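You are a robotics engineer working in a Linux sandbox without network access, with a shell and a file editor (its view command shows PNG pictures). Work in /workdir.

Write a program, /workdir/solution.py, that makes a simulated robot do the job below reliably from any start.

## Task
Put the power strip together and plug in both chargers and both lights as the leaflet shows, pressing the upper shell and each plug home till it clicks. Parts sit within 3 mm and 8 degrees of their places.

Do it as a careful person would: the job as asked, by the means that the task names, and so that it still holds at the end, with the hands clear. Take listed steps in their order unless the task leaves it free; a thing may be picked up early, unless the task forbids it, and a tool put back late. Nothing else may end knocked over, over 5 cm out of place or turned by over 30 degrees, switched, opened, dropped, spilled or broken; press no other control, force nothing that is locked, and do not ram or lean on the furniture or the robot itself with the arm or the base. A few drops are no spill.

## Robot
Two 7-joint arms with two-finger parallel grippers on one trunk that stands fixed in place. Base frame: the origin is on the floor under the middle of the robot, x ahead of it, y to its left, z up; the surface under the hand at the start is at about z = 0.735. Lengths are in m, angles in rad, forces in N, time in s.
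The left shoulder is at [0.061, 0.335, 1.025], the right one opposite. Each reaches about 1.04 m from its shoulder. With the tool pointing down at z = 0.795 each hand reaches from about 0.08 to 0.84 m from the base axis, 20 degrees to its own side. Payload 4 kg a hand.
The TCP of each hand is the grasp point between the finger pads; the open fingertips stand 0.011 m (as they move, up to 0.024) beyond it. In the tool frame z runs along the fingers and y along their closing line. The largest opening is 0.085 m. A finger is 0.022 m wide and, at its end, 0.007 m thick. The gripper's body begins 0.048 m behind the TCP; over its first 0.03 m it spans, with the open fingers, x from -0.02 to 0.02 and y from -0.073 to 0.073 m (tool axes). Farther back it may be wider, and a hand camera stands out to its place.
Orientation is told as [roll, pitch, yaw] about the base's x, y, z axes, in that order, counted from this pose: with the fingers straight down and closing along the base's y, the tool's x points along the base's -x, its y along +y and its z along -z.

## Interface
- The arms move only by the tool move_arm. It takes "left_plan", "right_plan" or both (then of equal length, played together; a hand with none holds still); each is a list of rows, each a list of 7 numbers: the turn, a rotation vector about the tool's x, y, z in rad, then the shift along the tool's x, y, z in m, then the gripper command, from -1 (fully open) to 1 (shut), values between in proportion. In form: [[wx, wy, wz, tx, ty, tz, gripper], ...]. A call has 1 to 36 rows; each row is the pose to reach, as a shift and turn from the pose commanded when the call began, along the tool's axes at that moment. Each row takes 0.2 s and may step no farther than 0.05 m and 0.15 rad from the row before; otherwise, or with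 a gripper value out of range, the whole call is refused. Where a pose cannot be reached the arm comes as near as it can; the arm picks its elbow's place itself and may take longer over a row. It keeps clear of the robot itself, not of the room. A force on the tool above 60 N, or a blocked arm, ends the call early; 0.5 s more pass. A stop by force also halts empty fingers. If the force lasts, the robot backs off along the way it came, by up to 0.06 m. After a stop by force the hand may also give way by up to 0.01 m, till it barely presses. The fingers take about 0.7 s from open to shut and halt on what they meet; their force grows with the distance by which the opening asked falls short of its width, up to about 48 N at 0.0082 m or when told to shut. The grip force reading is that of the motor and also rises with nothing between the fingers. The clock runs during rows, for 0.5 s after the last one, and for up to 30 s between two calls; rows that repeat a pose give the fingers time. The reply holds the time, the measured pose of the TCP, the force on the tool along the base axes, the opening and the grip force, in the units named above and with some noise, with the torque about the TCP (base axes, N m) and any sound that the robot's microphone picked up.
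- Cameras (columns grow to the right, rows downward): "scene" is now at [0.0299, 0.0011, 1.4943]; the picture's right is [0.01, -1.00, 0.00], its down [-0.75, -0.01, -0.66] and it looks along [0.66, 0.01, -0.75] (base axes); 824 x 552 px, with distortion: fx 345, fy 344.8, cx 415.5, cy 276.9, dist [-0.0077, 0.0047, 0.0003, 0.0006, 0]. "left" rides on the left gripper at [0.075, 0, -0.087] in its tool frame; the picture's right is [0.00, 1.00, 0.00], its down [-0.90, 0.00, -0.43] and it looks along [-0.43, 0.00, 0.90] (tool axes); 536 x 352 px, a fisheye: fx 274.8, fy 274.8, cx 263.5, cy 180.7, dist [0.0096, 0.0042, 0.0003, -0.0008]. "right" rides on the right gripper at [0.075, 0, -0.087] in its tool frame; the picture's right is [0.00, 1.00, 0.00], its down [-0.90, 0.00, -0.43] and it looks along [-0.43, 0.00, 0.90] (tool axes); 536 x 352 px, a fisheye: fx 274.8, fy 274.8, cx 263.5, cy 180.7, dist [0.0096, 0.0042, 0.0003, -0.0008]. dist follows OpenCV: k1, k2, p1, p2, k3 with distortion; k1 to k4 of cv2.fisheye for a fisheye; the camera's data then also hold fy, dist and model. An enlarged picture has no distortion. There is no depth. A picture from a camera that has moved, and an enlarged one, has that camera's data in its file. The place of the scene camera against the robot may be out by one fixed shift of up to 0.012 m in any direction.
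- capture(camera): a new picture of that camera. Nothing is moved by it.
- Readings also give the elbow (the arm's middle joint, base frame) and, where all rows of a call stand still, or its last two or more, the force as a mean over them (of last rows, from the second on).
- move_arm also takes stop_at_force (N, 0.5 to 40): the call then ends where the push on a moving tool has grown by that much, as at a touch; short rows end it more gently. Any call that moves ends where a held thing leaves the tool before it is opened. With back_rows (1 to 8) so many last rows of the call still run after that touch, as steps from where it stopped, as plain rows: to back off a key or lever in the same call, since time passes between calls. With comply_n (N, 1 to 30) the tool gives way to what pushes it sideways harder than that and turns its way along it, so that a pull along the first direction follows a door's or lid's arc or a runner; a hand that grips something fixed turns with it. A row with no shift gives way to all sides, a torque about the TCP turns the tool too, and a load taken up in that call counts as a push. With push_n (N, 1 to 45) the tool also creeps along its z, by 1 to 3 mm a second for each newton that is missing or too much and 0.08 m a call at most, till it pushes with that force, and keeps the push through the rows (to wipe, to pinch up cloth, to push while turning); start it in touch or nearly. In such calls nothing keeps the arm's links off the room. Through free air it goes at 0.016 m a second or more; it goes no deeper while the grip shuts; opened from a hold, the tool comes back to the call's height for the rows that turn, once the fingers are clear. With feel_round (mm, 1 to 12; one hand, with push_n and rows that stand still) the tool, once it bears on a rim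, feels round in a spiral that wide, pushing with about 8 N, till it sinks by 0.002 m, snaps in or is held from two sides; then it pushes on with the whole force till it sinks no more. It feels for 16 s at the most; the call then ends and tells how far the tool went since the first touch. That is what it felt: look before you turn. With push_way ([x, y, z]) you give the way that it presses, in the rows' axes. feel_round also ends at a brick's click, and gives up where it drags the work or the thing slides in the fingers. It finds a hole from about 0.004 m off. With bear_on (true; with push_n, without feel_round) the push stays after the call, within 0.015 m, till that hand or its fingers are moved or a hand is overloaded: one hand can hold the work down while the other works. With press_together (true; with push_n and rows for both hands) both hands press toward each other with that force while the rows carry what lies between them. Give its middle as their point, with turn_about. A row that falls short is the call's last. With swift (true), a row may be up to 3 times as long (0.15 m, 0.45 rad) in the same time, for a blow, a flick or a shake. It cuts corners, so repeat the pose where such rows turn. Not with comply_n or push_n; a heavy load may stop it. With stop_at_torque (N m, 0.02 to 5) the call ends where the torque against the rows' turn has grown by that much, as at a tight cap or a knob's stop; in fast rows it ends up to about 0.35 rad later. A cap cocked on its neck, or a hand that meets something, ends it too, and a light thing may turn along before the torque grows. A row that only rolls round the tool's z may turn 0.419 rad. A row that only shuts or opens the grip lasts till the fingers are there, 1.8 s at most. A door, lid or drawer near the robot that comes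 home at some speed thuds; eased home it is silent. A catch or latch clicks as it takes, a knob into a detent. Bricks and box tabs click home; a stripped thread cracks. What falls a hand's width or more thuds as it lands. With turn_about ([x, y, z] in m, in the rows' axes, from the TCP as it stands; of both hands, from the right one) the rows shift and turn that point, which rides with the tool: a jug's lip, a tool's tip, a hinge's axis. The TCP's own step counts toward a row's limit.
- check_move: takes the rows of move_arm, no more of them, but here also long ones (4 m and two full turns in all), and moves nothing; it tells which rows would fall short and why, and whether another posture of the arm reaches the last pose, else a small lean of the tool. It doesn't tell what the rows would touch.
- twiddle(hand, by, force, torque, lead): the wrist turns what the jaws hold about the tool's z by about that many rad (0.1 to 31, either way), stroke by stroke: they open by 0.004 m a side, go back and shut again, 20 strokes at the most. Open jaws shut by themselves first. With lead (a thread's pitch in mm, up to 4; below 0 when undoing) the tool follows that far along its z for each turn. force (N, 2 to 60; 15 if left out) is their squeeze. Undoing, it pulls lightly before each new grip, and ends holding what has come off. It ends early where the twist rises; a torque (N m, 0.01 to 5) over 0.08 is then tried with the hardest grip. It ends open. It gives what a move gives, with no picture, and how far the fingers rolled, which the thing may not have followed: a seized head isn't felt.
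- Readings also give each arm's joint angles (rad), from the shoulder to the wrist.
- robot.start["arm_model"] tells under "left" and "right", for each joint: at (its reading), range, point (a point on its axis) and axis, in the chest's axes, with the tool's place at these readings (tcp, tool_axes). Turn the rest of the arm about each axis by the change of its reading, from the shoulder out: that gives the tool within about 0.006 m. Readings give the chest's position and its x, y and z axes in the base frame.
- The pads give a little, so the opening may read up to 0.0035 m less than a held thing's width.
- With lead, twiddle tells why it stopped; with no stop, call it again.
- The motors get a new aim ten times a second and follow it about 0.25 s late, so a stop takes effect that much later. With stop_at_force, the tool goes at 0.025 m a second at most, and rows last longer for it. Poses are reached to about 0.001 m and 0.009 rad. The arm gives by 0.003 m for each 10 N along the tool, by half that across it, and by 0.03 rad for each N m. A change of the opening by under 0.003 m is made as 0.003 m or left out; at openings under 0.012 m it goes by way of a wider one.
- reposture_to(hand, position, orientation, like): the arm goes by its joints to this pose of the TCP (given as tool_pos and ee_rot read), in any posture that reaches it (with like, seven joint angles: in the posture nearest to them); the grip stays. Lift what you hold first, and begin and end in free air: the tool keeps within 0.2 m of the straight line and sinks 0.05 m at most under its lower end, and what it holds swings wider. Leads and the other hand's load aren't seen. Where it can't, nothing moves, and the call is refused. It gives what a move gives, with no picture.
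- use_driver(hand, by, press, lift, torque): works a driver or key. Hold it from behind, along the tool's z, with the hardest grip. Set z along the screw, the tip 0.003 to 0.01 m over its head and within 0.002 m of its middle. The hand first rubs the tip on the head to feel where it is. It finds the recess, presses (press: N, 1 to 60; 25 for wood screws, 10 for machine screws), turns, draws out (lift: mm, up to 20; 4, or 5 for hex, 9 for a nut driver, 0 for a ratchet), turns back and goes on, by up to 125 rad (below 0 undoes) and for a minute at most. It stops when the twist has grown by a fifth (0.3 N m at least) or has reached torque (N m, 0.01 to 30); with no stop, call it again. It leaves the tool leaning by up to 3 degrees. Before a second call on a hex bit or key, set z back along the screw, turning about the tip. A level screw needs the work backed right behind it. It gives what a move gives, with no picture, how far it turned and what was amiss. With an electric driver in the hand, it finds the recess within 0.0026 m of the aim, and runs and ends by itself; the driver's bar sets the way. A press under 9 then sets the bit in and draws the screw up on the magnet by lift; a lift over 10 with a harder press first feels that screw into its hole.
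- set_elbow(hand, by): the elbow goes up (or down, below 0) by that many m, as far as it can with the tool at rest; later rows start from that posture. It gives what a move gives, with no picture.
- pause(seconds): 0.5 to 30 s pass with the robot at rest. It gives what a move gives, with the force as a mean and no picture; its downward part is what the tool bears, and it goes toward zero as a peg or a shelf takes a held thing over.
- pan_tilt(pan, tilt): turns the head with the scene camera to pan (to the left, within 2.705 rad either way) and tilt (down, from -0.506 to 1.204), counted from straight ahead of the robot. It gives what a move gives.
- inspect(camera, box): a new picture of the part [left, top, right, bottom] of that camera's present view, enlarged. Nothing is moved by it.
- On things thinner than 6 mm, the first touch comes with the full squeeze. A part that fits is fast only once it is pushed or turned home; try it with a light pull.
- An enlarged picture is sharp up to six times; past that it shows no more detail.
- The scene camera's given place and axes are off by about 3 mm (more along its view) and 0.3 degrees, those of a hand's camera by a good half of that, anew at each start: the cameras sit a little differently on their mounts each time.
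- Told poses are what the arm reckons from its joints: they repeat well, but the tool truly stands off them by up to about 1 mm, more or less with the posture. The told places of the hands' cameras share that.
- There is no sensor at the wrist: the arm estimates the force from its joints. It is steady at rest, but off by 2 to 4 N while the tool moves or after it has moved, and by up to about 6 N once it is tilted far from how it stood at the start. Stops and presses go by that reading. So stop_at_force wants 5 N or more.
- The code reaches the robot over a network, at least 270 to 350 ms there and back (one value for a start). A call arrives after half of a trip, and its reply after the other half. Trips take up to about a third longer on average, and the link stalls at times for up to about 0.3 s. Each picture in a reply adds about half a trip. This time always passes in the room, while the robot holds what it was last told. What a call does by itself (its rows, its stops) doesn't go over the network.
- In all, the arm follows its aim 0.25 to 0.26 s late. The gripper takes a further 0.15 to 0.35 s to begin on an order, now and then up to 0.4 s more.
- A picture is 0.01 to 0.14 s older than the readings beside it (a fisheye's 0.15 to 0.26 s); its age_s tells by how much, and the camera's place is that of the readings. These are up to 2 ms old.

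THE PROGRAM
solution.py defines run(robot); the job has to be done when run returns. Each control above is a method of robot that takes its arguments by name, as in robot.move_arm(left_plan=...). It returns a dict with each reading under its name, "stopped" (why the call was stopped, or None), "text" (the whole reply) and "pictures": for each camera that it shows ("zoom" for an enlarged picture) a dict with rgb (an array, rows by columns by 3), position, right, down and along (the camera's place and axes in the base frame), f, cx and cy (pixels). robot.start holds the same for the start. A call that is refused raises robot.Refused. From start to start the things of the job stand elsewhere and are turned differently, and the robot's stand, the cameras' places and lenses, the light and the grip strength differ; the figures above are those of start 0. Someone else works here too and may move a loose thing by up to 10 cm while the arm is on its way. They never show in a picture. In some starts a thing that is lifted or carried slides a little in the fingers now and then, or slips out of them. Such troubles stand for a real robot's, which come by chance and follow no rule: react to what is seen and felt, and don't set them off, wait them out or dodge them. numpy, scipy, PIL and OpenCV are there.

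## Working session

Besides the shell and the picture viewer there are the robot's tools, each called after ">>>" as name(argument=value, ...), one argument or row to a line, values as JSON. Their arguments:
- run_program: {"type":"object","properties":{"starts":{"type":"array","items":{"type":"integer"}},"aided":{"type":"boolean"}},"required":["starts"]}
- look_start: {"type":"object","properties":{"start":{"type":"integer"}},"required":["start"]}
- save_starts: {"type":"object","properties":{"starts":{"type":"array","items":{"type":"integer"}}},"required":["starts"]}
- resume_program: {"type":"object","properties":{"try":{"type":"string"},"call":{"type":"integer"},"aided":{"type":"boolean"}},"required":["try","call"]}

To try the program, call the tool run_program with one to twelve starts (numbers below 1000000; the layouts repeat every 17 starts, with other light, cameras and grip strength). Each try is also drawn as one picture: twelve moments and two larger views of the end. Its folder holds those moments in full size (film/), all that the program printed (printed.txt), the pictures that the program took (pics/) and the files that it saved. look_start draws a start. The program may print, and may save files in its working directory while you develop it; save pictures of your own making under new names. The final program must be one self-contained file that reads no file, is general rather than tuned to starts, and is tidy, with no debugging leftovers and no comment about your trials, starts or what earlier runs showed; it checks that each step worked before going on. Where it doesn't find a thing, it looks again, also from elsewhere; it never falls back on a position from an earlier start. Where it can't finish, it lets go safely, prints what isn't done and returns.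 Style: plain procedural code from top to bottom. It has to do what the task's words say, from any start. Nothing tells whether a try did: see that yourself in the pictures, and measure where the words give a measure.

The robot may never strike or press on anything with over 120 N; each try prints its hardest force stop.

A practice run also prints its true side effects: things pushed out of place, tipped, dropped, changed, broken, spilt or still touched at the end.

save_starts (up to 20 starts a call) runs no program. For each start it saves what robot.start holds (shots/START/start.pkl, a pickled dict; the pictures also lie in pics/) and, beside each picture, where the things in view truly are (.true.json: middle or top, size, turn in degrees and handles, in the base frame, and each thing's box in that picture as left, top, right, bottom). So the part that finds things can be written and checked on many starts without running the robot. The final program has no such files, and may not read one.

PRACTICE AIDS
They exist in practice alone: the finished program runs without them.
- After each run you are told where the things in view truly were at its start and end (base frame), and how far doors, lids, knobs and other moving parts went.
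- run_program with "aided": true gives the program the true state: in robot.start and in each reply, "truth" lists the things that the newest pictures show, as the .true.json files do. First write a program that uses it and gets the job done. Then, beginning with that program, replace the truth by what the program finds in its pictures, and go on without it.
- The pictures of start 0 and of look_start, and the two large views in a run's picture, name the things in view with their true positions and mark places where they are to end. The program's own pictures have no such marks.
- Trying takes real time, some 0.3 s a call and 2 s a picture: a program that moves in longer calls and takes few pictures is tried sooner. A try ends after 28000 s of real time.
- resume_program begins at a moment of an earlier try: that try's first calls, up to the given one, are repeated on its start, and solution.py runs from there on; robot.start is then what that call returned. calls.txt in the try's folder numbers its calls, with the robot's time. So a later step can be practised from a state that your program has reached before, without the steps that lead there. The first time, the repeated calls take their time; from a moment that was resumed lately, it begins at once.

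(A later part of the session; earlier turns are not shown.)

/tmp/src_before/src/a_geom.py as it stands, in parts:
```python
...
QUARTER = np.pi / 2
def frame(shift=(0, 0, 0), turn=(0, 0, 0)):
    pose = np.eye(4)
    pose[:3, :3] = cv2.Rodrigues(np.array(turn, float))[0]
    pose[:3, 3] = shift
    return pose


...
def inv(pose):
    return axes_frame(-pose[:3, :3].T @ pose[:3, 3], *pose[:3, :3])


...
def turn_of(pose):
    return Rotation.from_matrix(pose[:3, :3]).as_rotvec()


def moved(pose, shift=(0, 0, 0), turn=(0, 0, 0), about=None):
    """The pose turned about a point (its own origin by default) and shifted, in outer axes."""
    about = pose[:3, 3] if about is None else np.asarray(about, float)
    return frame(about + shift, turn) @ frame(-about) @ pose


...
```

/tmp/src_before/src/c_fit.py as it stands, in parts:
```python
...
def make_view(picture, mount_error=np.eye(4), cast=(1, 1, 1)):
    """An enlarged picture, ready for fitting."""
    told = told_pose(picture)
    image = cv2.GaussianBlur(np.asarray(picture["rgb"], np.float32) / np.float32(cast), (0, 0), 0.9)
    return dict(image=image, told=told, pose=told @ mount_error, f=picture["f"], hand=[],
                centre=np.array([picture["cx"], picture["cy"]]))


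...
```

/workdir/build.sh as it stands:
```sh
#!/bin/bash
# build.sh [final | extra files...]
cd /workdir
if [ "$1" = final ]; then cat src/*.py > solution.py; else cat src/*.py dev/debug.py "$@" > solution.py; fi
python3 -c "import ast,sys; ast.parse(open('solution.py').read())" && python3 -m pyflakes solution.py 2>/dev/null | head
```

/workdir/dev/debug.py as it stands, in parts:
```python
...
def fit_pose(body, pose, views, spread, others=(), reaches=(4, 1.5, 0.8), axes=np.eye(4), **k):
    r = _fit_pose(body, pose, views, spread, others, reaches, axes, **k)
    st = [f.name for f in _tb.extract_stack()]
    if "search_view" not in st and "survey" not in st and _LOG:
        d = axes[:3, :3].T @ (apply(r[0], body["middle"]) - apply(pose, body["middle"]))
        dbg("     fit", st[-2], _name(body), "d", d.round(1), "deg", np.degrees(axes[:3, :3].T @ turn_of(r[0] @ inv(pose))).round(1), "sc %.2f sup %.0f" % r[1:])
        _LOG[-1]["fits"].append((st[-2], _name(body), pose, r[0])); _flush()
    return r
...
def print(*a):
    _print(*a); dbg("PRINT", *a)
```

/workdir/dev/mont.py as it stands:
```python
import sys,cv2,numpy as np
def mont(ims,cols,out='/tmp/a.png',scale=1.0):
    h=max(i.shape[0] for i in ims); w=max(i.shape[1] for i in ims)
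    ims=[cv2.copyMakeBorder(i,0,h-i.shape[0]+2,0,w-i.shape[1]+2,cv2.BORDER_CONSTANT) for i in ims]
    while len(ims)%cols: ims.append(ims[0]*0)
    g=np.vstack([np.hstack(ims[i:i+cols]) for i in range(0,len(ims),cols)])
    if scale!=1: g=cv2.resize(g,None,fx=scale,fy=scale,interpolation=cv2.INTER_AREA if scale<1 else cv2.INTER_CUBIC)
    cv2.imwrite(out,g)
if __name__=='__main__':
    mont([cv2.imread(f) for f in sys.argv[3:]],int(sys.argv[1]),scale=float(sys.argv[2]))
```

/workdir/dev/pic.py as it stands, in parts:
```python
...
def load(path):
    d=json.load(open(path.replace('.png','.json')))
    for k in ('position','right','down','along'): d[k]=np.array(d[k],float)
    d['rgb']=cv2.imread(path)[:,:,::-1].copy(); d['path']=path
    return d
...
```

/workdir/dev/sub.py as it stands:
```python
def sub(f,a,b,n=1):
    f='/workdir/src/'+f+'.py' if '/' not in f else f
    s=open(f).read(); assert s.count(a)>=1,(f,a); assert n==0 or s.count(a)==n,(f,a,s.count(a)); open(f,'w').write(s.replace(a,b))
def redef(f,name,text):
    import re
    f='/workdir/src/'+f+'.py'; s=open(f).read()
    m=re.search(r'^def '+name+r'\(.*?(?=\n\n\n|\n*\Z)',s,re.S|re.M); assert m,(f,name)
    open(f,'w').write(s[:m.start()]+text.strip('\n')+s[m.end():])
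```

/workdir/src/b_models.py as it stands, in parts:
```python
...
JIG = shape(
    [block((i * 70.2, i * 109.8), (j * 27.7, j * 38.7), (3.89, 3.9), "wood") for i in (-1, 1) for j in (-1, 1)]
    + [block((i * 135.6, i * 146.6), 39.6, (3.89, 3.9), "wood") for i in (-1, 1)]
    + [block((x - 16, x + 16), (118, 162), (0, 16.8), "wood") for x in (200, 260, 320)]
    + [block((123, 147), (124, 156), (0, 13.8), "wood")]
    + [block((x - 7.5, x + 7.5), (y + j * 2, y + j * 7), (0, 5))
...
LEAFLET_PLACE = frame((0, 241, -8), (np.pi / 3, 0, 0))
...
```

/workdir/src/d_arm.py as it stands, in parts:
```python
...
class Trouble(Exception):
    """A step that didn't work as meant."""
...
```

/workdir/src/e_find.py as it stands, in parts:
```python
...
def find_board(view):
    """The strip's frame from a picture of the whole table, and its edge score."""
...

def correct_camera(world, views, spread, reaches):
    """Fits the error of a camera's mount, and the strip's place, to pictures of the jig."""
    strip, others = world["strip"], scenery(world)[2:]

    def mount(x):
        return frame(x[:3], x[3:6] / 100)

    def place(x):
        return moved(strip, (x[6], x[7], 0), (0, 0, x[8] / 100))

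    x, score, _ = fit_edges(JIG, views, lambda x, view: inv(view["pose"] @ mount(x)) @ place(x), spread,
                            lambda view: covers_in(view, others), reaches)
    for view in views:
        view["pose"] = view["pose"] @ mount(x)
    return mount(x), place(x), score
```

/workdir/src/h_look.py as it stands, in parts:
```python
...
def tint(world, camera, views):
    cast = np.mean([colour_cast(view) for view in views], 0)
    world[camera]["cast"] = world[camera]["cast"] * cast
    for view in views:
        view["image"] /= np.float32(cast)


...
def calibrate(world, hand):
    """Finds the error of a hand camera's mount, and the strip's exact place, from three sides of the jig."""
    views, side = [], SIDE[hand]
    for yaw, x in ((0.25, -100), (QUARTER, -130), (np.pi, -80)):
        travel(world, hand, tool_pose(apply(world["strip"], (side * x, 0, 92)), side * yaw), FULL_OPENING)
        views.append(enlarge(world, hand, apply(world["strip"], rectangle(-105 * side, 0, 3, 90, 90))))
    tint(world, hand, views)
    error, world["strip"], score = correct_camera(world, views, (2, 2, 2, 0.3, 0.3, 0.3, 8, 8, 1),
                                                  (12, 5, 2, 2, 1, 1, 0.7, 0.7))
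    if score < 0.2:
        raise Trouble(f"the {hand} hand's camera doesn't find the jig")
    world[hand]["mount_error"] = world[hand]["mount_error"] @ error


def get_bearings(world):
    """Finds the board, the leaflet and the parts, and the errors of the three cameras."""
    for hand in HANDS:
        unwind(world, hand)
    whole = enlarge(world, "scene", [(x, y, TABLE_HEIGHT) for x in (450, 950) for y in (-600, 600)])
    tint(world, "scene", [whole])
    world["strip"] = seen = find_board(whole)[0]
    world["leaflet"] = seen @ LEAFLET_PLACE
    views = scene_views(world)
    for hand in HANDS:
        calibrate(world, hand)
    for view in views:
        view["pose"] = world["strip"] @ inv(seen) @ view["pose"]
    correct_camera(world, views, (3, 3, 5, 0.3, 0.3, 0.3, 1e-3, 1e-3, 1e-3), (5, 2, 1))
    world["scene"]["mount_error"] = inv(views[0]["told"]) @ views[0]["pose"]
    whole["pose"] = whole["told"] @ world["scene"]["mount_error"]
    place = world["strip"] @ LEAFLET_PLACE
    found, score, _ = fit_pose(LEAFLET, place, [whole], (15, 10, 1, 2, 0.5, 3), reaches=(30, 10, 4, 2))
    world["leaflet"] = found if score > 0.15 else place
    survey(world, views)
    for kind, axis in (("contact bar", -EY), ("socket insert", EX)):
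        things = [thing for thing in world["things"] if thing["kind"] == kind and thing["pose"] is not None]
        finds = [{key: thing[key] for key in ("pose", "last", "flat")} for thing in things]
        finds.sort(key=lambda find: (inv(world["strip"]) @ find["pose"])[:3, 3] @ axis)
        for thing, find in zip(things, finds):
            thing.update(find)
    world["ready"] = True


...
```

View /workdir/runs/021_start46/film.png

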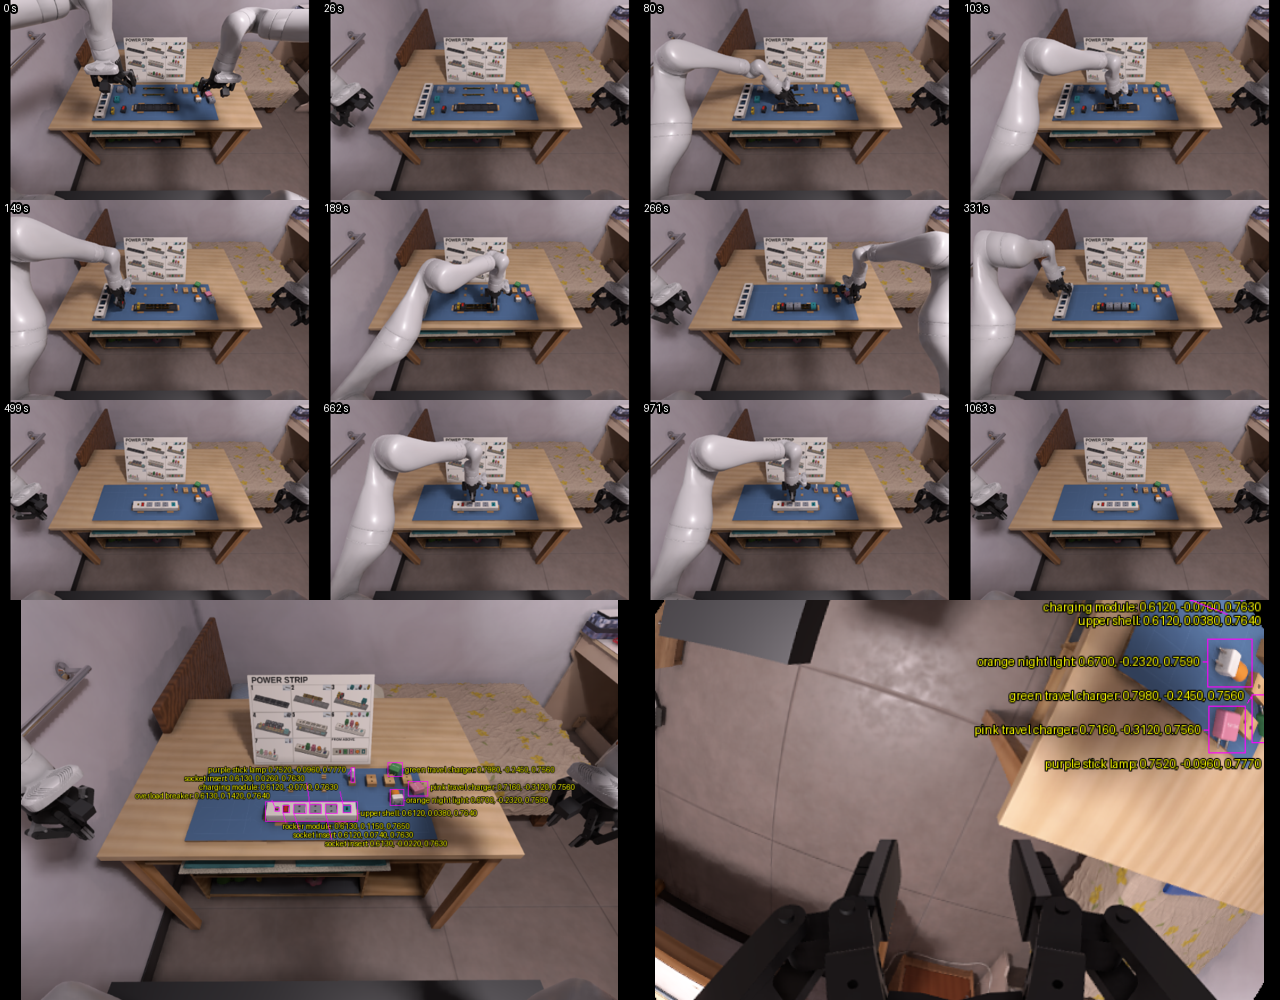

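```bash
cd /workdir && awk '{printf "%s:%s:%s ", $1,$2,substr($4,1,3)}' runs/021_start46/calls.txt | cut -c1-3800; echo; ls runs/021_start46/pics/*.png | xargs -n1 basename | tr '\n' ' '; ls runs/021_start46/film; cat runs/021_start46/pics/004_zoom.json
```

```text
1:2.5:rep 2:6.0:rep 3:6.4:ins 4:7.2:ins 5:7.7:ins 6:11.4:mov 7:11.8:ins 8:15.3:mov 9:15.8:ins 10:19.8:mov 11:20.2:ins 12:25.7:mov 13:29.4:mov 14:29.8:ins 15:33.3:mov 16:33.7:ins 17:37.6:mov 18:38.0:ins 19:57.0:mov 20:57.3:che 21:61.6:mov 22:62.0:ins 23:63.6:mov 24:65.8:mov 25:67.4:mov 26:68.9:mov 27:71.3:mov 28:71.7:ins 29:72.3:ins 30:73.9:mov 31:76.0:mov 32:77.9:mov 33:79.9:mov 34:81.7:mov 35:82.2:ins 36:83.2:che 37:85.5:mov 38:86.0:ins 39:87.4:mov 40:89.8:mov 41:91.2:mov 42:92.8:mov 43:94.9:mov 44:95.2:ins 45:95.9:ins 46:97.4:mov 47:99.6:mov 48:101.5:mov 49:102.9:mov 50:104.8:mov 51:105.2:ins 52:108.2:che 53:112.2:mov 54:112.5:ins 55:114.2:mov 56:116.5:mov 57:118.0:mov 58:119.6:mov 59:121.9:mov 60:122.3:ins 61:123.1:ins 62:124.5:mov 63:126.7:mov 64:129.3:mov 65:131.2:mov 66:133.2:mov 67:133.6:ins 68:136.6:che 69:140.3:mov 70:140.7:ins 71:142.2:mov 72:144.5:mov 73:146.8:mov 74:148.5:mov 75:150.7:mov 76:151.1:ins 77:151.8:ins 78:153.5:mov 79:155.5:mov 80:158.2:mov 81:160.1:mov 82:161.9:mov 83:162.4:ins 84:165.3:che 85:167.6:mov 86:167.9:ins 87:169.5:mov 88:171.8:mov 89:173.4:mov 90:175.2:mov 91:178.8:mov 92:179.2:ins 93:180.0:ins 94:181.5:mov 95:183.6:mov 96:186.3:mov 97:188.6:mov 98:190.5:mov 99:190.8:ins 100:195.3:mov 101:195.7:ins 102:196.2:ins 103:199.5:che 104:203.2:mov 105:203.5:ins 106:205.1:mov 107:207.3:mov 108:209.0:mov 109:210.8:mov 110:213.7:mov 111:214.0:ins 112:214.8:ins 113:216.3:mov 114:218.2:mov 115:221.3:mov 116:223.5:mov 117:225.5:mov 118:226.0:ins 119:228.1:che 120:230.5:mov 121:230.9:ins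 122:232.5:mov 123:234.8:mov 124:236.8:mov 125:238.4:mov 126:241.0:mov 127:241.4:ins 128:242.2:ins 129:243.8:mov 130:245.6:mov 131:248.7:mov 132:250.7:mov 133:252.5:mov 134:252.9:ins 135:257.8:mov 136:258.2:che 137:261.3:mov 138:261.7:ins 139:263.5:mov 140:266.1:mov 141:267.4:mov 142:270.5:mov 143:273.5:mov 144:273.8:ins 145:276.8:che 146:278.5:mov 147:278.9:ins 148:280.5:mov 149:282.8:mov 150:284.1:mov 151:287.2:mov 152:290.1:mov 153:290.6:ins 154:293.5:che 155:295.5:mov 156:295.9:ins 157:297.6:mov 158:299.9:mov 159:301.3:mov 160:302.9:mov 161:306.1:mov 162:306.5:ins 163:307.2:ins 164:308.7:mov 165:310.5:mov 166:313.9:mov 167:315.4:mov 168:317.3:mov 169:317.7:ins 170:321.9:mov 171:322.2:ins 172:322.8:ins 173:325.0:che 174:329.2:mov 175:329.6:ins 176:331.2:mov 177:333.5:mov 178:334.9:mov 179:336.7:mov 180:341.4:mov 181:341.8:ins 182:342.5:ins 183:344.6:mov 184:346.2:mov 185:351.1:mov 186:353.0:mov 187:354.9:mov 188:356.8:mov 189:358.6:mov 190:360.5:mov 191:362.4:mov 192:364.3:mov 193:366.5:mov 194:368.0:mov 195:369.8:mov 196:373.7:mov 197:377.5:mov 198:377.8:ins 199:410.4:mov 200:413.7:mov 201:415.6:mov 202:417.4:mov 203:419.3:mov 204:421.2:mov 205:423.0:mov 206:424.9:mov 207:426.9:mov 208:428.3:mov 209:431.2:mov 210:432.8:mov 211:436.6:mov 212:440.4:mov 213:440.7:ins 214:473.4:mov 215:476.3:mov 216:478.2:mov 217:480.1:mov 218:481.9:mov 219:483.8:mov 220:485.6:mov 221:487.5:mov 222:489.0:mov 223:490.5:mov 224:493.3:mov 225:495.0:mov 226:498.8:mov 227:502.6:mov 228:502.9:ins 229:535.5:mov 230:538.4:mov 231:540.3:mov 232:542.1:mov 233:544.0:mov 234:546.0:mov 235:547.8:mov 236:549.7:mov 237:551.4:mov 238:552.9:mov 239:555.8:mov 240:557.6:mov 241:561.5:mov 242:565.3:mov 243:565.6:ins 244:598.2:mov 245:601.1:mov 246:603.1:mov 247:605.0:mov 248:606.9:mov 249:608.7:mov 250:610.6:mov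 251:612.4:mov 252:614.1:mov 253:615.5:mov 254:617.0:mov 255:620.0:mov 256:621.7:mov 257:625.4:mov 258:629.2:mov 259:629.5:ins 260:662.2:mov 261:665.0:mov 262:666.8:mov 263:668.7:mov 264:670.5:mov 265:672.4:mov 266:674.4:mov 267:676.2:mov 268:677.9:mov 269:679.4:mov 270:682.4:mov 271:684.0:mov 272:687.7:mov 273:691.6:mov 274:692.0:ins 275:724.7:mov 276:727.6:mov 277:729.5:mov 278:731.4:mov 279:733.3:mov 280:735.2:mov 281:737.0:mov 282:738.9:mov 283:740.6:mo

000_left.png 000_right.png 000_scene.png 004_zoom.png 005_zoom.png 006_zoom.png 009_zoom.png 011_zoom.png 014_zoom.png 018_zoom.png 021_zoom.png 023_zoom.png 028_zoom.png 036_zoom.png 037_zoom.png 045_zoom.png 049_zoom.png 056_zoom.png 057_zoom.png 065_zoom.png 069_zoom.png 076_zoom.png 077_zoom.png 084_zoom.png 088_zoom.png 096_zoom.png 097_zoom.png 104_zoom.png 108_zoom.png 115_zoom.png 116_zoom.png 123_zoom.png 125_zoom.png 126_zoom.png 130_zoom.png 137_zoom.png 138_zoom.png 145_zoom.png 148_zoom.png 155_zoom.png 156_zoom.png 163_zoom.png 167_zoom.png 174_zoom.png 177_zoom.png 184_zoom.png 188_zoom.png 194_zoom.png 195_zoom.png 202_zoom.png 204_zoom.png 205_zoom.png 208_zoom.png 215_zoom.png 216_zoom.png 234_zoom.png 251_zoom.png 268_zoom.png 285_zoom.png 302_zoom.png 318_zoom.png 334_zoom.png 349_zoom.png 364_zoom.png 380_zoom.png 397_zoom.png 00_0s.png
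01_26s.png
02_80s.png
03_103s.png
04_149s.png
05_189s.png
06_266s.png
07_331s.png
08_499s.png
09_662s.png
10_971s.png
11_1063s.png
{"position": [0.0291, -0.0001, 1.4933], "right": [-0.0011, -1.0, 0.0], "down": [-0.7616, 0.0008, -0.6481], "along": [0.6481, -0.0007, -0.7616], "f": 582.0, "cx": 414.5, "cy": 269.0, "age_s": 0.021}
```

```bash
cd /workdir && P=runs/021_start46/pics; python3 dev/mont.py 4 0.62 $P/{167,174,177,184,188,194,195,202,204,205,208,215,216,234,251,397}_zoom.png
```

```text
(no output)
```

View /tmp/a.png

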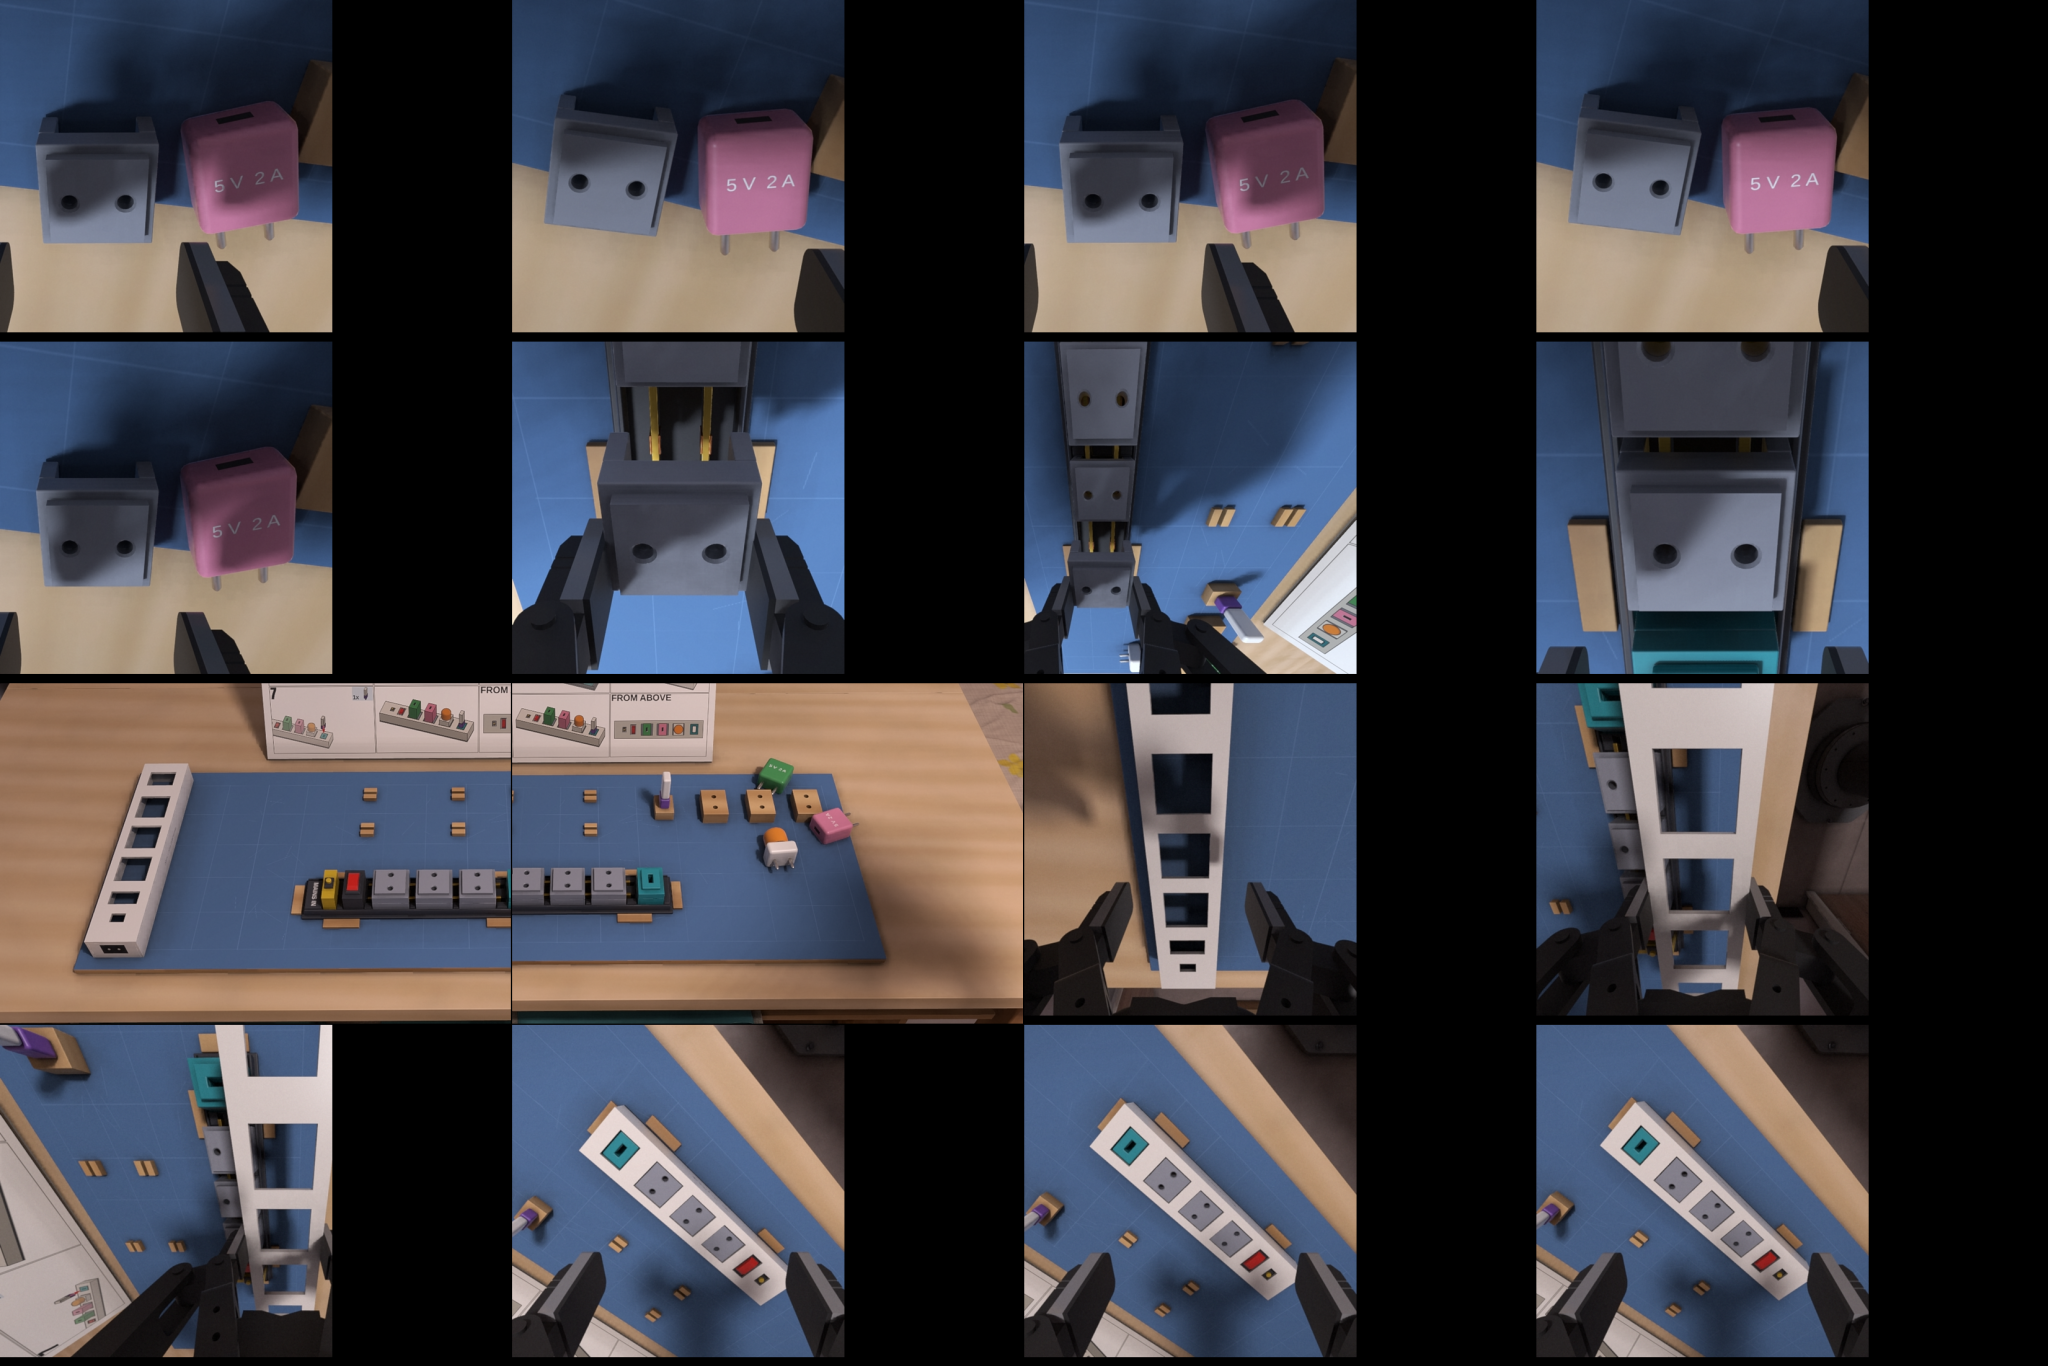

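```bash
cd /workdir && python3 - <<'E'
exec(open('dev/sub.py').read())
sub('h_look','''    error, world["strip"], score = correct_camera(world, views, (2, 2, 2, 0.3, 0.3, 0.3, 8, 8, 1),
                                                  (12, 5, 2, 2, 1, 1, 0.7, 0.7))
''','''    world["strip"] = find_jig(world["strip"], views)
    error, world["strip"], score = correct_camera(world, views, (2, 2, 2, 0.3, 0.3, 0.3, 8, 8, 1),
                                                  (6, 4, 2, 2, 1, 1, 0.7, 0.7))
''')
sub('h_look','if score < 0.2:\n        raise Trouble(f"the {hand} hand\'s camera','if score < 0.3:\n        raise Trouble(f"the {hand} hand\'s camera')
sub('e_find','''def correct_camera(''','''def find_jig(strip, views):
    """The strip's frame in close pictures, within a few centimetres of where it was thought to be."""
    fits = [fit_pose(JIG, moved(strip, (x, y, 0)), views, (6, 6, 1e-3, 1e-3, 1e-3, 1), reaches=(8, 4, 3))
            for x, y in itertools.product(range(-30, 31, 10), repeat=2)]
    return max(fits, key=lambda fit: fit[2])[0]


def correct_camera(''')
sub('h_look','1e-3, 1e-3, 1e-3), (5, 2, 1))','1e-3, 1e-3, 1e-3), (10, 5, 2, 1))')
E
cat > dev/t_cal2.py <<'E'
exec(open('/workdir/dev/dv.py').read())
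import time
def pics(d): return sorted(glob.glob(f'/workdir/runs/{d}/pics/*_zoom.png'))
def Y0(d):
    s=int(d.split('start')[1])%17
    return [t['centre'][1] for t in json.load(open(f'/workdir/shots/{s}/pics/000_scene.true.json'))['things'] if t['name']=='lower shell'][0]*1000
if __name__=='__main__':
  for d in sys.argv[1:]:
   for extra in ((0,0,0),(14,-13,0)):
    P=pics(d); vs=[make_view(load(p)) for p in P[:6]]
    w=dict(things=[],scene=dict(cast=np.ones(3)),left=dict(cast=np.ones(3)))
    tint(w,'scene',vs[:3]); S,sc=find_board(vs[0]); T=frame((610,Y0(d),744),(0,0,-QUARTER))
    w['leaflet']=S@LEAFLET_PLACE
    tint(w,'left',vs[3:6]); t0=time.time()
    w['strip']=S1=find_jig(moved(S,extra),vs[3:6]); dt=time.time()-t0
    m,S2,sc2=correct_camera(w,vs[3:6],(2, 2, 2, 0.3, 0.3, 0.3, 8, 8, 1),(6, 4, 2, 2, 1, 1, 0.7, 0.7))
    w['strip']=S2
    for v in vs[1:3]: v['pose']=S2@inv(S)@v['pose']
    m3,_,sc3=correct_camera(w,vs[1:3],(3, 3, 5, 0.3, 0.3, 0.3, 1e-3, 1e-3, 1e-3), (10,5, 2, 1))
    print(d[4:],'first',((S-T)[:3,3]+extra)[:2].round(),'jig',(S1-T)[:2,3].round(1),'%.1fs'%dt,'then',(S2-T)[:2,3].round(1),np.degrees(turn_of(S2@inv(T))[2]).round(2),m[:3,3].round(1),'%.2f'%sc2,'scene',m3[:3,3].round(1),'%.2f'%sc3)
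E
python3 dev/t_cal2.py 021_start{50,55,46,47,48} > /tmp/o1 & python3 dev/t_cal2.py 021_start{49,51,52,53,54} > /tmp/o2; wait; cat /tmp/o1 /tmp/o2
```

```text
start50 first [17. -3.] jig [ 1.7 -1.1] 16.7s then [-0.5 -0.1] -0.14 [1.2 0.8 3.1] 0.51 scene [ 3.2 -3.2 10.9] 0.56
start50 first [ 31. -16.] jig [ 1.7 -1.1] 16.8s then [-0.5 -0.1] -0.14 [1.2 0.8 3.1] 0.51 scene [ 3.2 -3.2 10.9] 0.56
start55 first [ 5. 16.] jig [ 0.7 -0.4] 16.1s then [ 0.2 -0.5] 0.05 [ 0.2 -0.1 -0.7] 0.59 scene [-2.6 -1.7  5.1] 0.55
start55 first [19.  3.] jig [ 0.8 -0.3] 16.6s then [ 0.2 -0.5] 0.05 [ 0.2 -0.1 -0.7] 0.59 scene [-2.6 -1.7  5.1] 0.55
start46 first [-4. -6.] jig [ 0.7 -1.7] 16.2s then [0.5 0.8] 0.26 [ 2.3 -0.1  1.5] 0.54 scene [ 0.9 -2.2  1.4] 0.53
start46 first [ 10. -19.] jig [ 0.7 -1.7] 16.6s then [0.5 0.8] 0.26 [ 2.3 -0.1  1.5] 0.54 scene [ 0.9 -2.2  1.4] 0.53
start47 first [-5. -9.] jig [0.9 2.1] 16.1s then [0.1 0.2] 0.01 [ 1.2  0.8 -0.6] 0.55 scene [ 0.3 -0.5  1.5] 0.55
start47 first [  9. -22.] jig [0.7 2.1] 17.1s then [0.1 0.2] 0.01 [ 1.2  0.8 -0.6] 0.55 scene [ 0.3 -0.5  1.5] 0.55
start48 first [-7. -1.] jig [-0.5 -1.3] 16.3s then [-0.6 -0.5] -0.37 [-0.3  1.3 -0.2] 0.54 scene [-1.7 -1.  -2.8] 0.54
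start48 first [  7. -14.] jig [-0.5 -1.3] 17.6s then [-0.6 -0.5] -0.37 [-0.3  1.3 -0.2] 0.54 scene [-1.7 -1.  -2.8] 0.54
start49 first [-3.  4.] jig [0.5 0.2] 16.9s then [ 0.7 -0.7] 0.12 [-0.9 -0.6  1.9] 0.54 scene [ 1.4 -2.4  1.6] 0.54
start49 first [11. -9.] jig [0.5 0.2] 17.0s then [ 0.7 -0.7] 0.12 [-0.9 -0.6  1.9] 0.54 scene [ 1.4 -2.4  1.6] 0.54
start51 first [-11.   6.] jig [-1.5  1.5] 16.3s then [-0.3 -0.3] -0.1 [-1.3 -0.8 -0.9] 0.55 scene [-0.4 -0.5  0.5] 0.57
start51 first [ 3. -7.] jig [-1.5  1.5] 16.7s then [-0.3 -0.3] -0.1 [-1.3 -0.8 -0.9] 0.55 scene [-0.4 -0.5  0.5] 0.57
start52 first [ 0. -2.] jig [-0.9  0.8] 16.5s then [-0.2 -0.1] 0.12 [-0.4 -0.7  1.8] 0.55 scene [-1.7 -1.5 -1.6] 0.55
start52 first [ 14. -15.] jig [-0.9  0.8] 16.8s then [-0.2 -0.1] 0.12 [-0.4 -0.7  1.8] 0.55 scene [-1.7 -1.5 -1.6] 0.55
start53 first [9. 9.] jig [1.2 0.4] 16.1s then [-0.  -0.5] -0.16 [ 0.2 -1.1  2.9] 0.54 scene [-1.4 -1.6  5.3] 0.55
start53 first [23. -4.] jig [1.2 0.4] 16.9s then [-0.  -0.5] -0.16 [ 0.2 -1.1  2.9] 0.54 scene [-1.4 -1.6  5.3] 0.55
start54 first [ 8. -5.] jig [ 0.7 -1.9] 16.5s then [-0.5 -0.6] -0.09 [ 1.5  1.1 -0.1] 0.58 scene [-0.1 -1.7  4. ] 0.56
start54 first [ 22. -18.] jig [ 0.7 -1.8] 17.6s then [-0.5 -0.6] -0.09 [ 1.5  1.1 -0.1] 0.58 scene [-0.1 -1.7  4. ] 0.56
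```

```bash
cd /workdir && python3 - <<'E'
exec(open('dev/sub.py').read())
redef('e_find','find_jig','''
def find_jig(strip, view):
    """The strip's frame in a close picture, within a few centimetres of where it was thought to be."""
    fits = [fit_pose(JIG, moved(strip, (x, y, 0)), [view], (6, 6, 1e-3, 1e-3, 1e-3, 1), reaches=(8, 3, 2))
            for x, y in itertools.product(range(-30, 31, 10), repeat=2)]
    return max(fits, key=lambda fit: fit[2])[0]
''')
sub('h_look','find_jig(world["strip"], views)','find_jig(world["strip"], views[0])')
sub('h_look','(6, 4, 2, 2, 1, 1, 0.7, 0.7)','(8, 4, 2, 2, 1, 1, 0.7, 0.7)')
sub('dev/t_cal2.py','extra),vs[3:6])','extra),vs[3])')
sub('dev/t_cal2.py','(6, 4, 2,','(8, 4, 2,')
sub('dev/debug.py','if "search_view" not in st and','if "search_view" not in st and "find_jig" not in st and')
E
python3 dev/t_cal2.py 021_start{50,55,46,47,48} > /tmp/o1 & python3 dev/t_cal2.py 021_start{49,51,52,53,54} > /tmp/o2; wait; cat /tmp/o1 /tmp/o2 | cut -c1-120; ./build.sh
```

```text
start50 first [17. -3.] jig [-1.6 -1.2] 4.8s then [-0.5 -0.1] -0.15 [1.2 0.9 3.1] 0.51 scene [ 3.2 -3.2 10.9] 0.56
start50 first [ 31. -16.] jig [-1.6 -1.3] 4.3s then [-0.5 -0.1] -0.15 [1.2 0.9 3.1] 0.51 scene [ 3.2 -3.2 10.9] 0.56
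start55 first [ 5. 16.] jig [ 1.2 -0.4] 4.6s then [ 0.2 -0.5] 0.05 [ 0.2 -0.1 -0.7] 0.59 scene [-2.6 -1.7  5.1] 0.55
start55 first [19.  3.] jig [ 1.2 -0.4] 4.5s then [ 0.2 -0.5] 0.05 [ 0.2 -0.1 -0.7] 0.59 scene [-2.6 -1.7  5.1] 0.55
start46 first [-4. -6.] jig [ 0.5 -1.6] 4.5s then [0.5 0.8] 0.26 [ 2.3 -0.1  1.5] 0.54 scene [ 0.9 -2.2  1.4] 0.53
start46 first [ 10. -19.] jig [ 0.6 -1.6] 4.4s then [0.5 0.8] 0.26 [ 2.3 -0.1  1.5] 0.54 scene [ 0.9 -2.2  1.4] 0.53
start47 first [-5. -9.] jig [-0.2 -2.2] 4.6s then [0.1 0.2] 0.01 [ 1.2  0.8 -0.6] 0.55 scene [ 0.3 -0.5  1.5] 0.55
start47 first [  9. -22.] jig [-0.2 -2.2] 4.6s then [0.1 0.2] 0.01 [ 1.2  0.8 -0.6] 0.55 scene [ 0.3 -0.5  1.5] 0.55
start48 first [-7. -1.] jig [-1.5 -0.4] 4.4s then [-0.6 -0.5] -0.37 [-0.3  1.3 -0.2] 0.54 scene [-1.7 -1.  -2.8] 0.54
start48 first [  7. -14.] jig [-1.5 -0.4] 4.4s then [-0.6 -0.5] -0.37 [-0.3  1.3 -0.2] 0.54 scene [-1.7 -1.  -2.8] 0.54
start49 first [-3.  4.] jig [0.9 0.4] 4.8s then [ 0.7 -0.7] 0.11 [-0.9 -0.6  1.9] 0.54 scene [ 1.4 -2.4  1.6] 0.54
start49 first [11. -9.] jig [0.9 0.4] 4.4s then [ 0.7 -0.7] 0.11 [-0.9 -0.6  1.9] 0.54 scene [ 1.4 -2.4  1.6] 0.54
start51 first [-11.   6.] jig [1.1 1.6] 4.5s then [-0.3 -0.3] -0.1 [-1.3 -0.8 -0.9] 0.55 scene [-0.4 -0.5  0.5] 0.57
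start51 first [ 3. -7.] jig [1.1 1.6] 4.4s then [-0.3 -0.3] -0.1 [-1.3 -0.8 -0.9] 0.55 scene [-0.4 -0.5  0.5] 0.57
start52 first [ 0. -2.] jig [0.5 0.9] 4.5s then [-0.2 -0.1] 0.11 [-0.4 -0.7  1.8] 0.54 scene [-1.7 -1.5 -1.6] 0.55
start52 first [ 14. -15.] jig [0.5 0.9] 4.2s then [-0.2 -0.1] 0.11 [-0.4 -0.7  1.8] 0.54 scene [-1.7 -1.5 -1.6] 0.55
start53 first [9. 9.] jig [1.1 0.4] 4.5s then [-0.  -0.5] -0.16 [ 0.2 -1.1  2.9] 0.54 scene [-1.4 -1.6  5.3] 0.55
start53 first [23. -4.] jig [1.1 0.4] 4.4s then [-0.  -0.5] -0.16 [ 0.2 -1.1  2.9] 0.54 scene [-1.4 -1.6  5.3] 0.55
start54 first [ 8. -5.] jig [-1.2 -2.4] 4.5s then [-0.6 -0.6] -0.09 [ 1.5  1.1 -0.1] 0.58 scene [-0.1 -1.7  4. ] 0.56
start54 first [ 22. -18.] jig [-1.2 -2.4] 4.4s then [-0.6 -0.6] -0.09 [ 1.5  1.1 -0.1] 0.58 scene [-0.1 -1.7  4. ] 0.56
```

>>> run_program(
  starts=[46,50,55],
  aided=true,
)

```text
start 46: the program ran to its end; ended at 654 s after 314 calls; force stops 0; side effects: none; picture: runs/022_start46/film.png
truly, at the start (base frame, m): brass contact bar middle [0.715, 0.055, 0.751], turned -90.0 degrees; brass contact bar middle [0.775, 0.055, 0.751], turned -90.0 degrees; overload breaker middle [0.58, 0.295, 0.76], turned -84.0 degrees; rocker module middle [0.59, 0.23, 0.761], turned -95.0 degrees; charging module middle [0.67, 0.285, 0.759], turned -86.0 degrees; socket insert middle [0.76, 0.28, 0.759], turned -87.0 degrees; socket insert middle [0.75, 0.2, 0.759], turned -96.0 degrees; socket insert middle [0.66, -0.314, 0.759], turned -82.0 degrees; upper shell middle [0.67, 0.365, 0.759], turned 0.0 degrees; green travel charger middle [0.796, -0.244, 0.756], turned -95.0 degrees; pink travel charger middle [0.714, -0.311, 0.756], turned -50.0 degrees; orange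 night light middle [0.668, -0.231, 0.759], turned 5.0 degrees; purple stick lamp middle [0.75, -0.095, 0.777], turned -90.0 degrees; lower shell middle [0.61, 0.04, 0.75], turned -90.0 degrees; blue work board middle [0.67, 0.04, 0.748], turned -90.0 degrees
truly, at the end (base frame, m): brass contact bar middle [0.6, 0.029, 0.755], turned -90.0 degrees; brass contact bar middle [0.619, 0.029, 0.755], turned -90.0 degrees; overload breaker middle [0.609, 0.144, 0.764], turned -90.0 degrees; rocker module middle [0.61, 0.117, 0.765], turned -90.0 degrees; charging module middle [0.61, -0.068, 0.763], turned -90.0 degrees; socket insert middle [0.61, 0.076, 0.763], turned -90.0 degrees; socket insert middle [0.61, 0.028, 0.763], turned -89.0 degrees; socket insert middle [0.61, -0.02, 0.763], turned -90.0 degrees; upper shell middle [0.61, 0.04, 0.763], turned -90.0 degrees; green travel charger middle [0.611, 0.076, 0.791], turned 90.0 degrees; pink travel charger middle [0.611, 0.028, 0.79], turned -90.0 degrees; orange night light middle [0.611, -0.02, 0.793], turned -90.0 degrees; purple stick lamp middle [0.61, -0.068, 0.798], turned -90.0 degrees
Trouble: the rocker module slipped out of the fingers
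The power strip is together and all four plugs have clicked home.

start 50: the program ran to its end; ended at 696 s after 323 calls; force stops 0; side effects: none; picture: runs/022_start50/film.png
truly, at the start (base frame, m): brass contact bar middle [0.715, 0.005, 0.751], turned -90.0 degrees; brass contact bar middle [0.775, 0.005, 0.751], turned -90.0 degrees; overload breaker middle [0.58, 0.245, 0.76], turned -84.0 degrees; rocker module middle [0.59, 0.18, 0.761], turned -95.0 degrees; charging module middle [0.67, 0.235, 0.759], turned -86.0 degrees; socket insert middle [0.76, 0.23, 0.759], turned -87.0 degrees; socket insert middle [0.75, 0.15, 0.759], turned -96.0 degrees; socket insert middle [0.675, -0.369, 0.759], turned -139.0 degrees; upper shell middle [0.67, 0.315, 0.759], turned 0.0 degrees; green travel charger middle [0.656, -0.31, 0.756], turned -39.0 degrees; pink travel charger middle [0.769, -0.419, 0.747], turned 99.0 degrees; orange night light middle [0.799, -0.319, 0.759], turned -97.0 degrees; purple stick lamp middle [0.75, -0.145, 0.777], turned -90.0 degrees; lower shell middle [0.61, -0.01, 0.75], turned -90.0 degrees; blue work board middle [0.67, -0.01, 0.748], turned -90.0 degrees; teal pyjama shorts middle [0.735, 0.069, 0.635], its own corners (two of the hem, then the upper outer ends) [[0.495, 0.385, 0.639], [0.498, -0.25, 0.639], [0.977, -0.129, 0.639], [0.975, 0.265, 0.644]], the middle of its top edge [0.976, 0.07, 0.635], 100% lying open
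truly, at the end (base frame, m): brass contact bar middle [0.601, -0.022, 0.755], turned -90.0 degrees; brass contact bar middle [0.62, -0.022, 0.755], turned -90.0 degrees; overload breaker middle [0.61, 0.094, 0.764], turned -89.0 degrees; rocker module middle [0.61, 0.068, 0.765], turned -90.0 degrees; charging module middle [0.61, -0.118, 0.763], turned -90.0 degrees; socket insert middle [0.61, 0.026, 0.763], turned -90.0 degrees; socket insert middle [0.611, -0.021, 0.763], turned -90.0 degrees; socket insert middle [0.611, -0.07, 0.763], turned -90.0 degrees; upper shell middle [0.61, -0.009, 0.763], turned -90.0 degrees; green travel charger middle [0.611, 0.027, 0.791], turned -90.0 degrees; pink travel charger middle [0.612, -0.021, 0.79], turned -90.0 degrees; orange night light middle [0.612, -0.069, 0.793], turned -90.0 degrees; purple stick lamp middle [0.611, -0.118, 0.798], turned -90.0 degrees
Trouble: the upper shell slipped out of the fingers
Trouble: the green charger isn't where it was
Trouble: the night light slipped out of the fingers
The power strip is together and all four plugs have clicked home.

start 55: the program ran to its end; ended at 603 s after 292 calls; force stops 0; side effects: none; picture: runs/022_start55/film.png
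truly, at the start (base frame, m): brass contact bar middle [0.715, 0.155, 0.751], turned -90.0 degrees; brass contact bar middle [0.775, 0.155, 0.751], turned -90.0 degrees; overload breaker middle [0.58, 0.395, 0.76], turned -84.0 degrees; rocker module middle [0.59, 0.33, 0.761], turned -95.0 degrees; charging module middle [0.67, 0.385, 0.759], turned -86.0 degrees; socket insert middle [0.76, 0.38, 0.759], turned -87.0 degrees; socket insert middle [0.75, 0.3, 0.759], turned -96.0 degrees; socket insert middle [0.61, -0.075, 0.759], turned -82.0 degrees; upper shell middle [0.67, 0.465, 0.759], turned 0.0 degrees; green travel charger middle [0.775, -0.256, 0.75], turned -90.0 degrees; pink travel charger middle [0.837, -0.192, 0.753], turned 0.0 degrees; orange night light middle [0.622, -0.161, 0.759], turned -28.0 degrees; purple stick lamp middle [0.75, 0.005, 0.777], turned -90.0 degrees; lower shell middle [0.61, 0.14, 0.75], turned -90.0 degrees; blue work board middle [0.67, 0.14, 0.748], turned -90.0 degrees; teal pyjama shorts middle [0.737, 0.216, 0.635], its own corners (two of the hem, then the upper outer ends) [[0.499, 0.533, 0.639], [0.499, -0.102, 0.639], [0.979, 0.018, 0.639], [0.978, 0.411, 0.644]], the middle of its top edge [0.979, 0.216, 0.635], 100% lying open
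truly, at the end (base frame, m): brass contact bar middle [0.6, 0.126, 0.755], turned -90.0 degrees; brass contact bar middle [0.619, 0.126, 0.755], turned -90.0 degrees; overload breaker middle [0.61, 0.244, 0.764], turned -90.0 degrees; rocker module middle [0.61, 0.217, 0.765], turned -90.0 degrees; charging module middle [0.609, 0.033, 0.763], turned -90.0 degrees; socket insert middle [0.61, 0.177, 0.763], turned -90.0 degrees; socket insert middle [0.61, 0.128, 0.763], turned -90.0 degrees; socket insert middle [0.61, 0.08, 0.763], turned -90.0 degrees; upper shell middle [0.609, 0.14, 0.763], turned -90.0 degrees; green travel charger middle [0.611, 0.176, 0.79], turned -90.0 degrees; pink travel charger middle [0.61, 0.128, 0.791], turned -90.0 degrees; orange night light middle [0.61, 0.08, 0.793], turned -90.0 degrees; purple stick lamp middle [0.609, 0.033, 0.798], turned -90.0 degrees
The power strip is together and all four plugs have clicked home.
```

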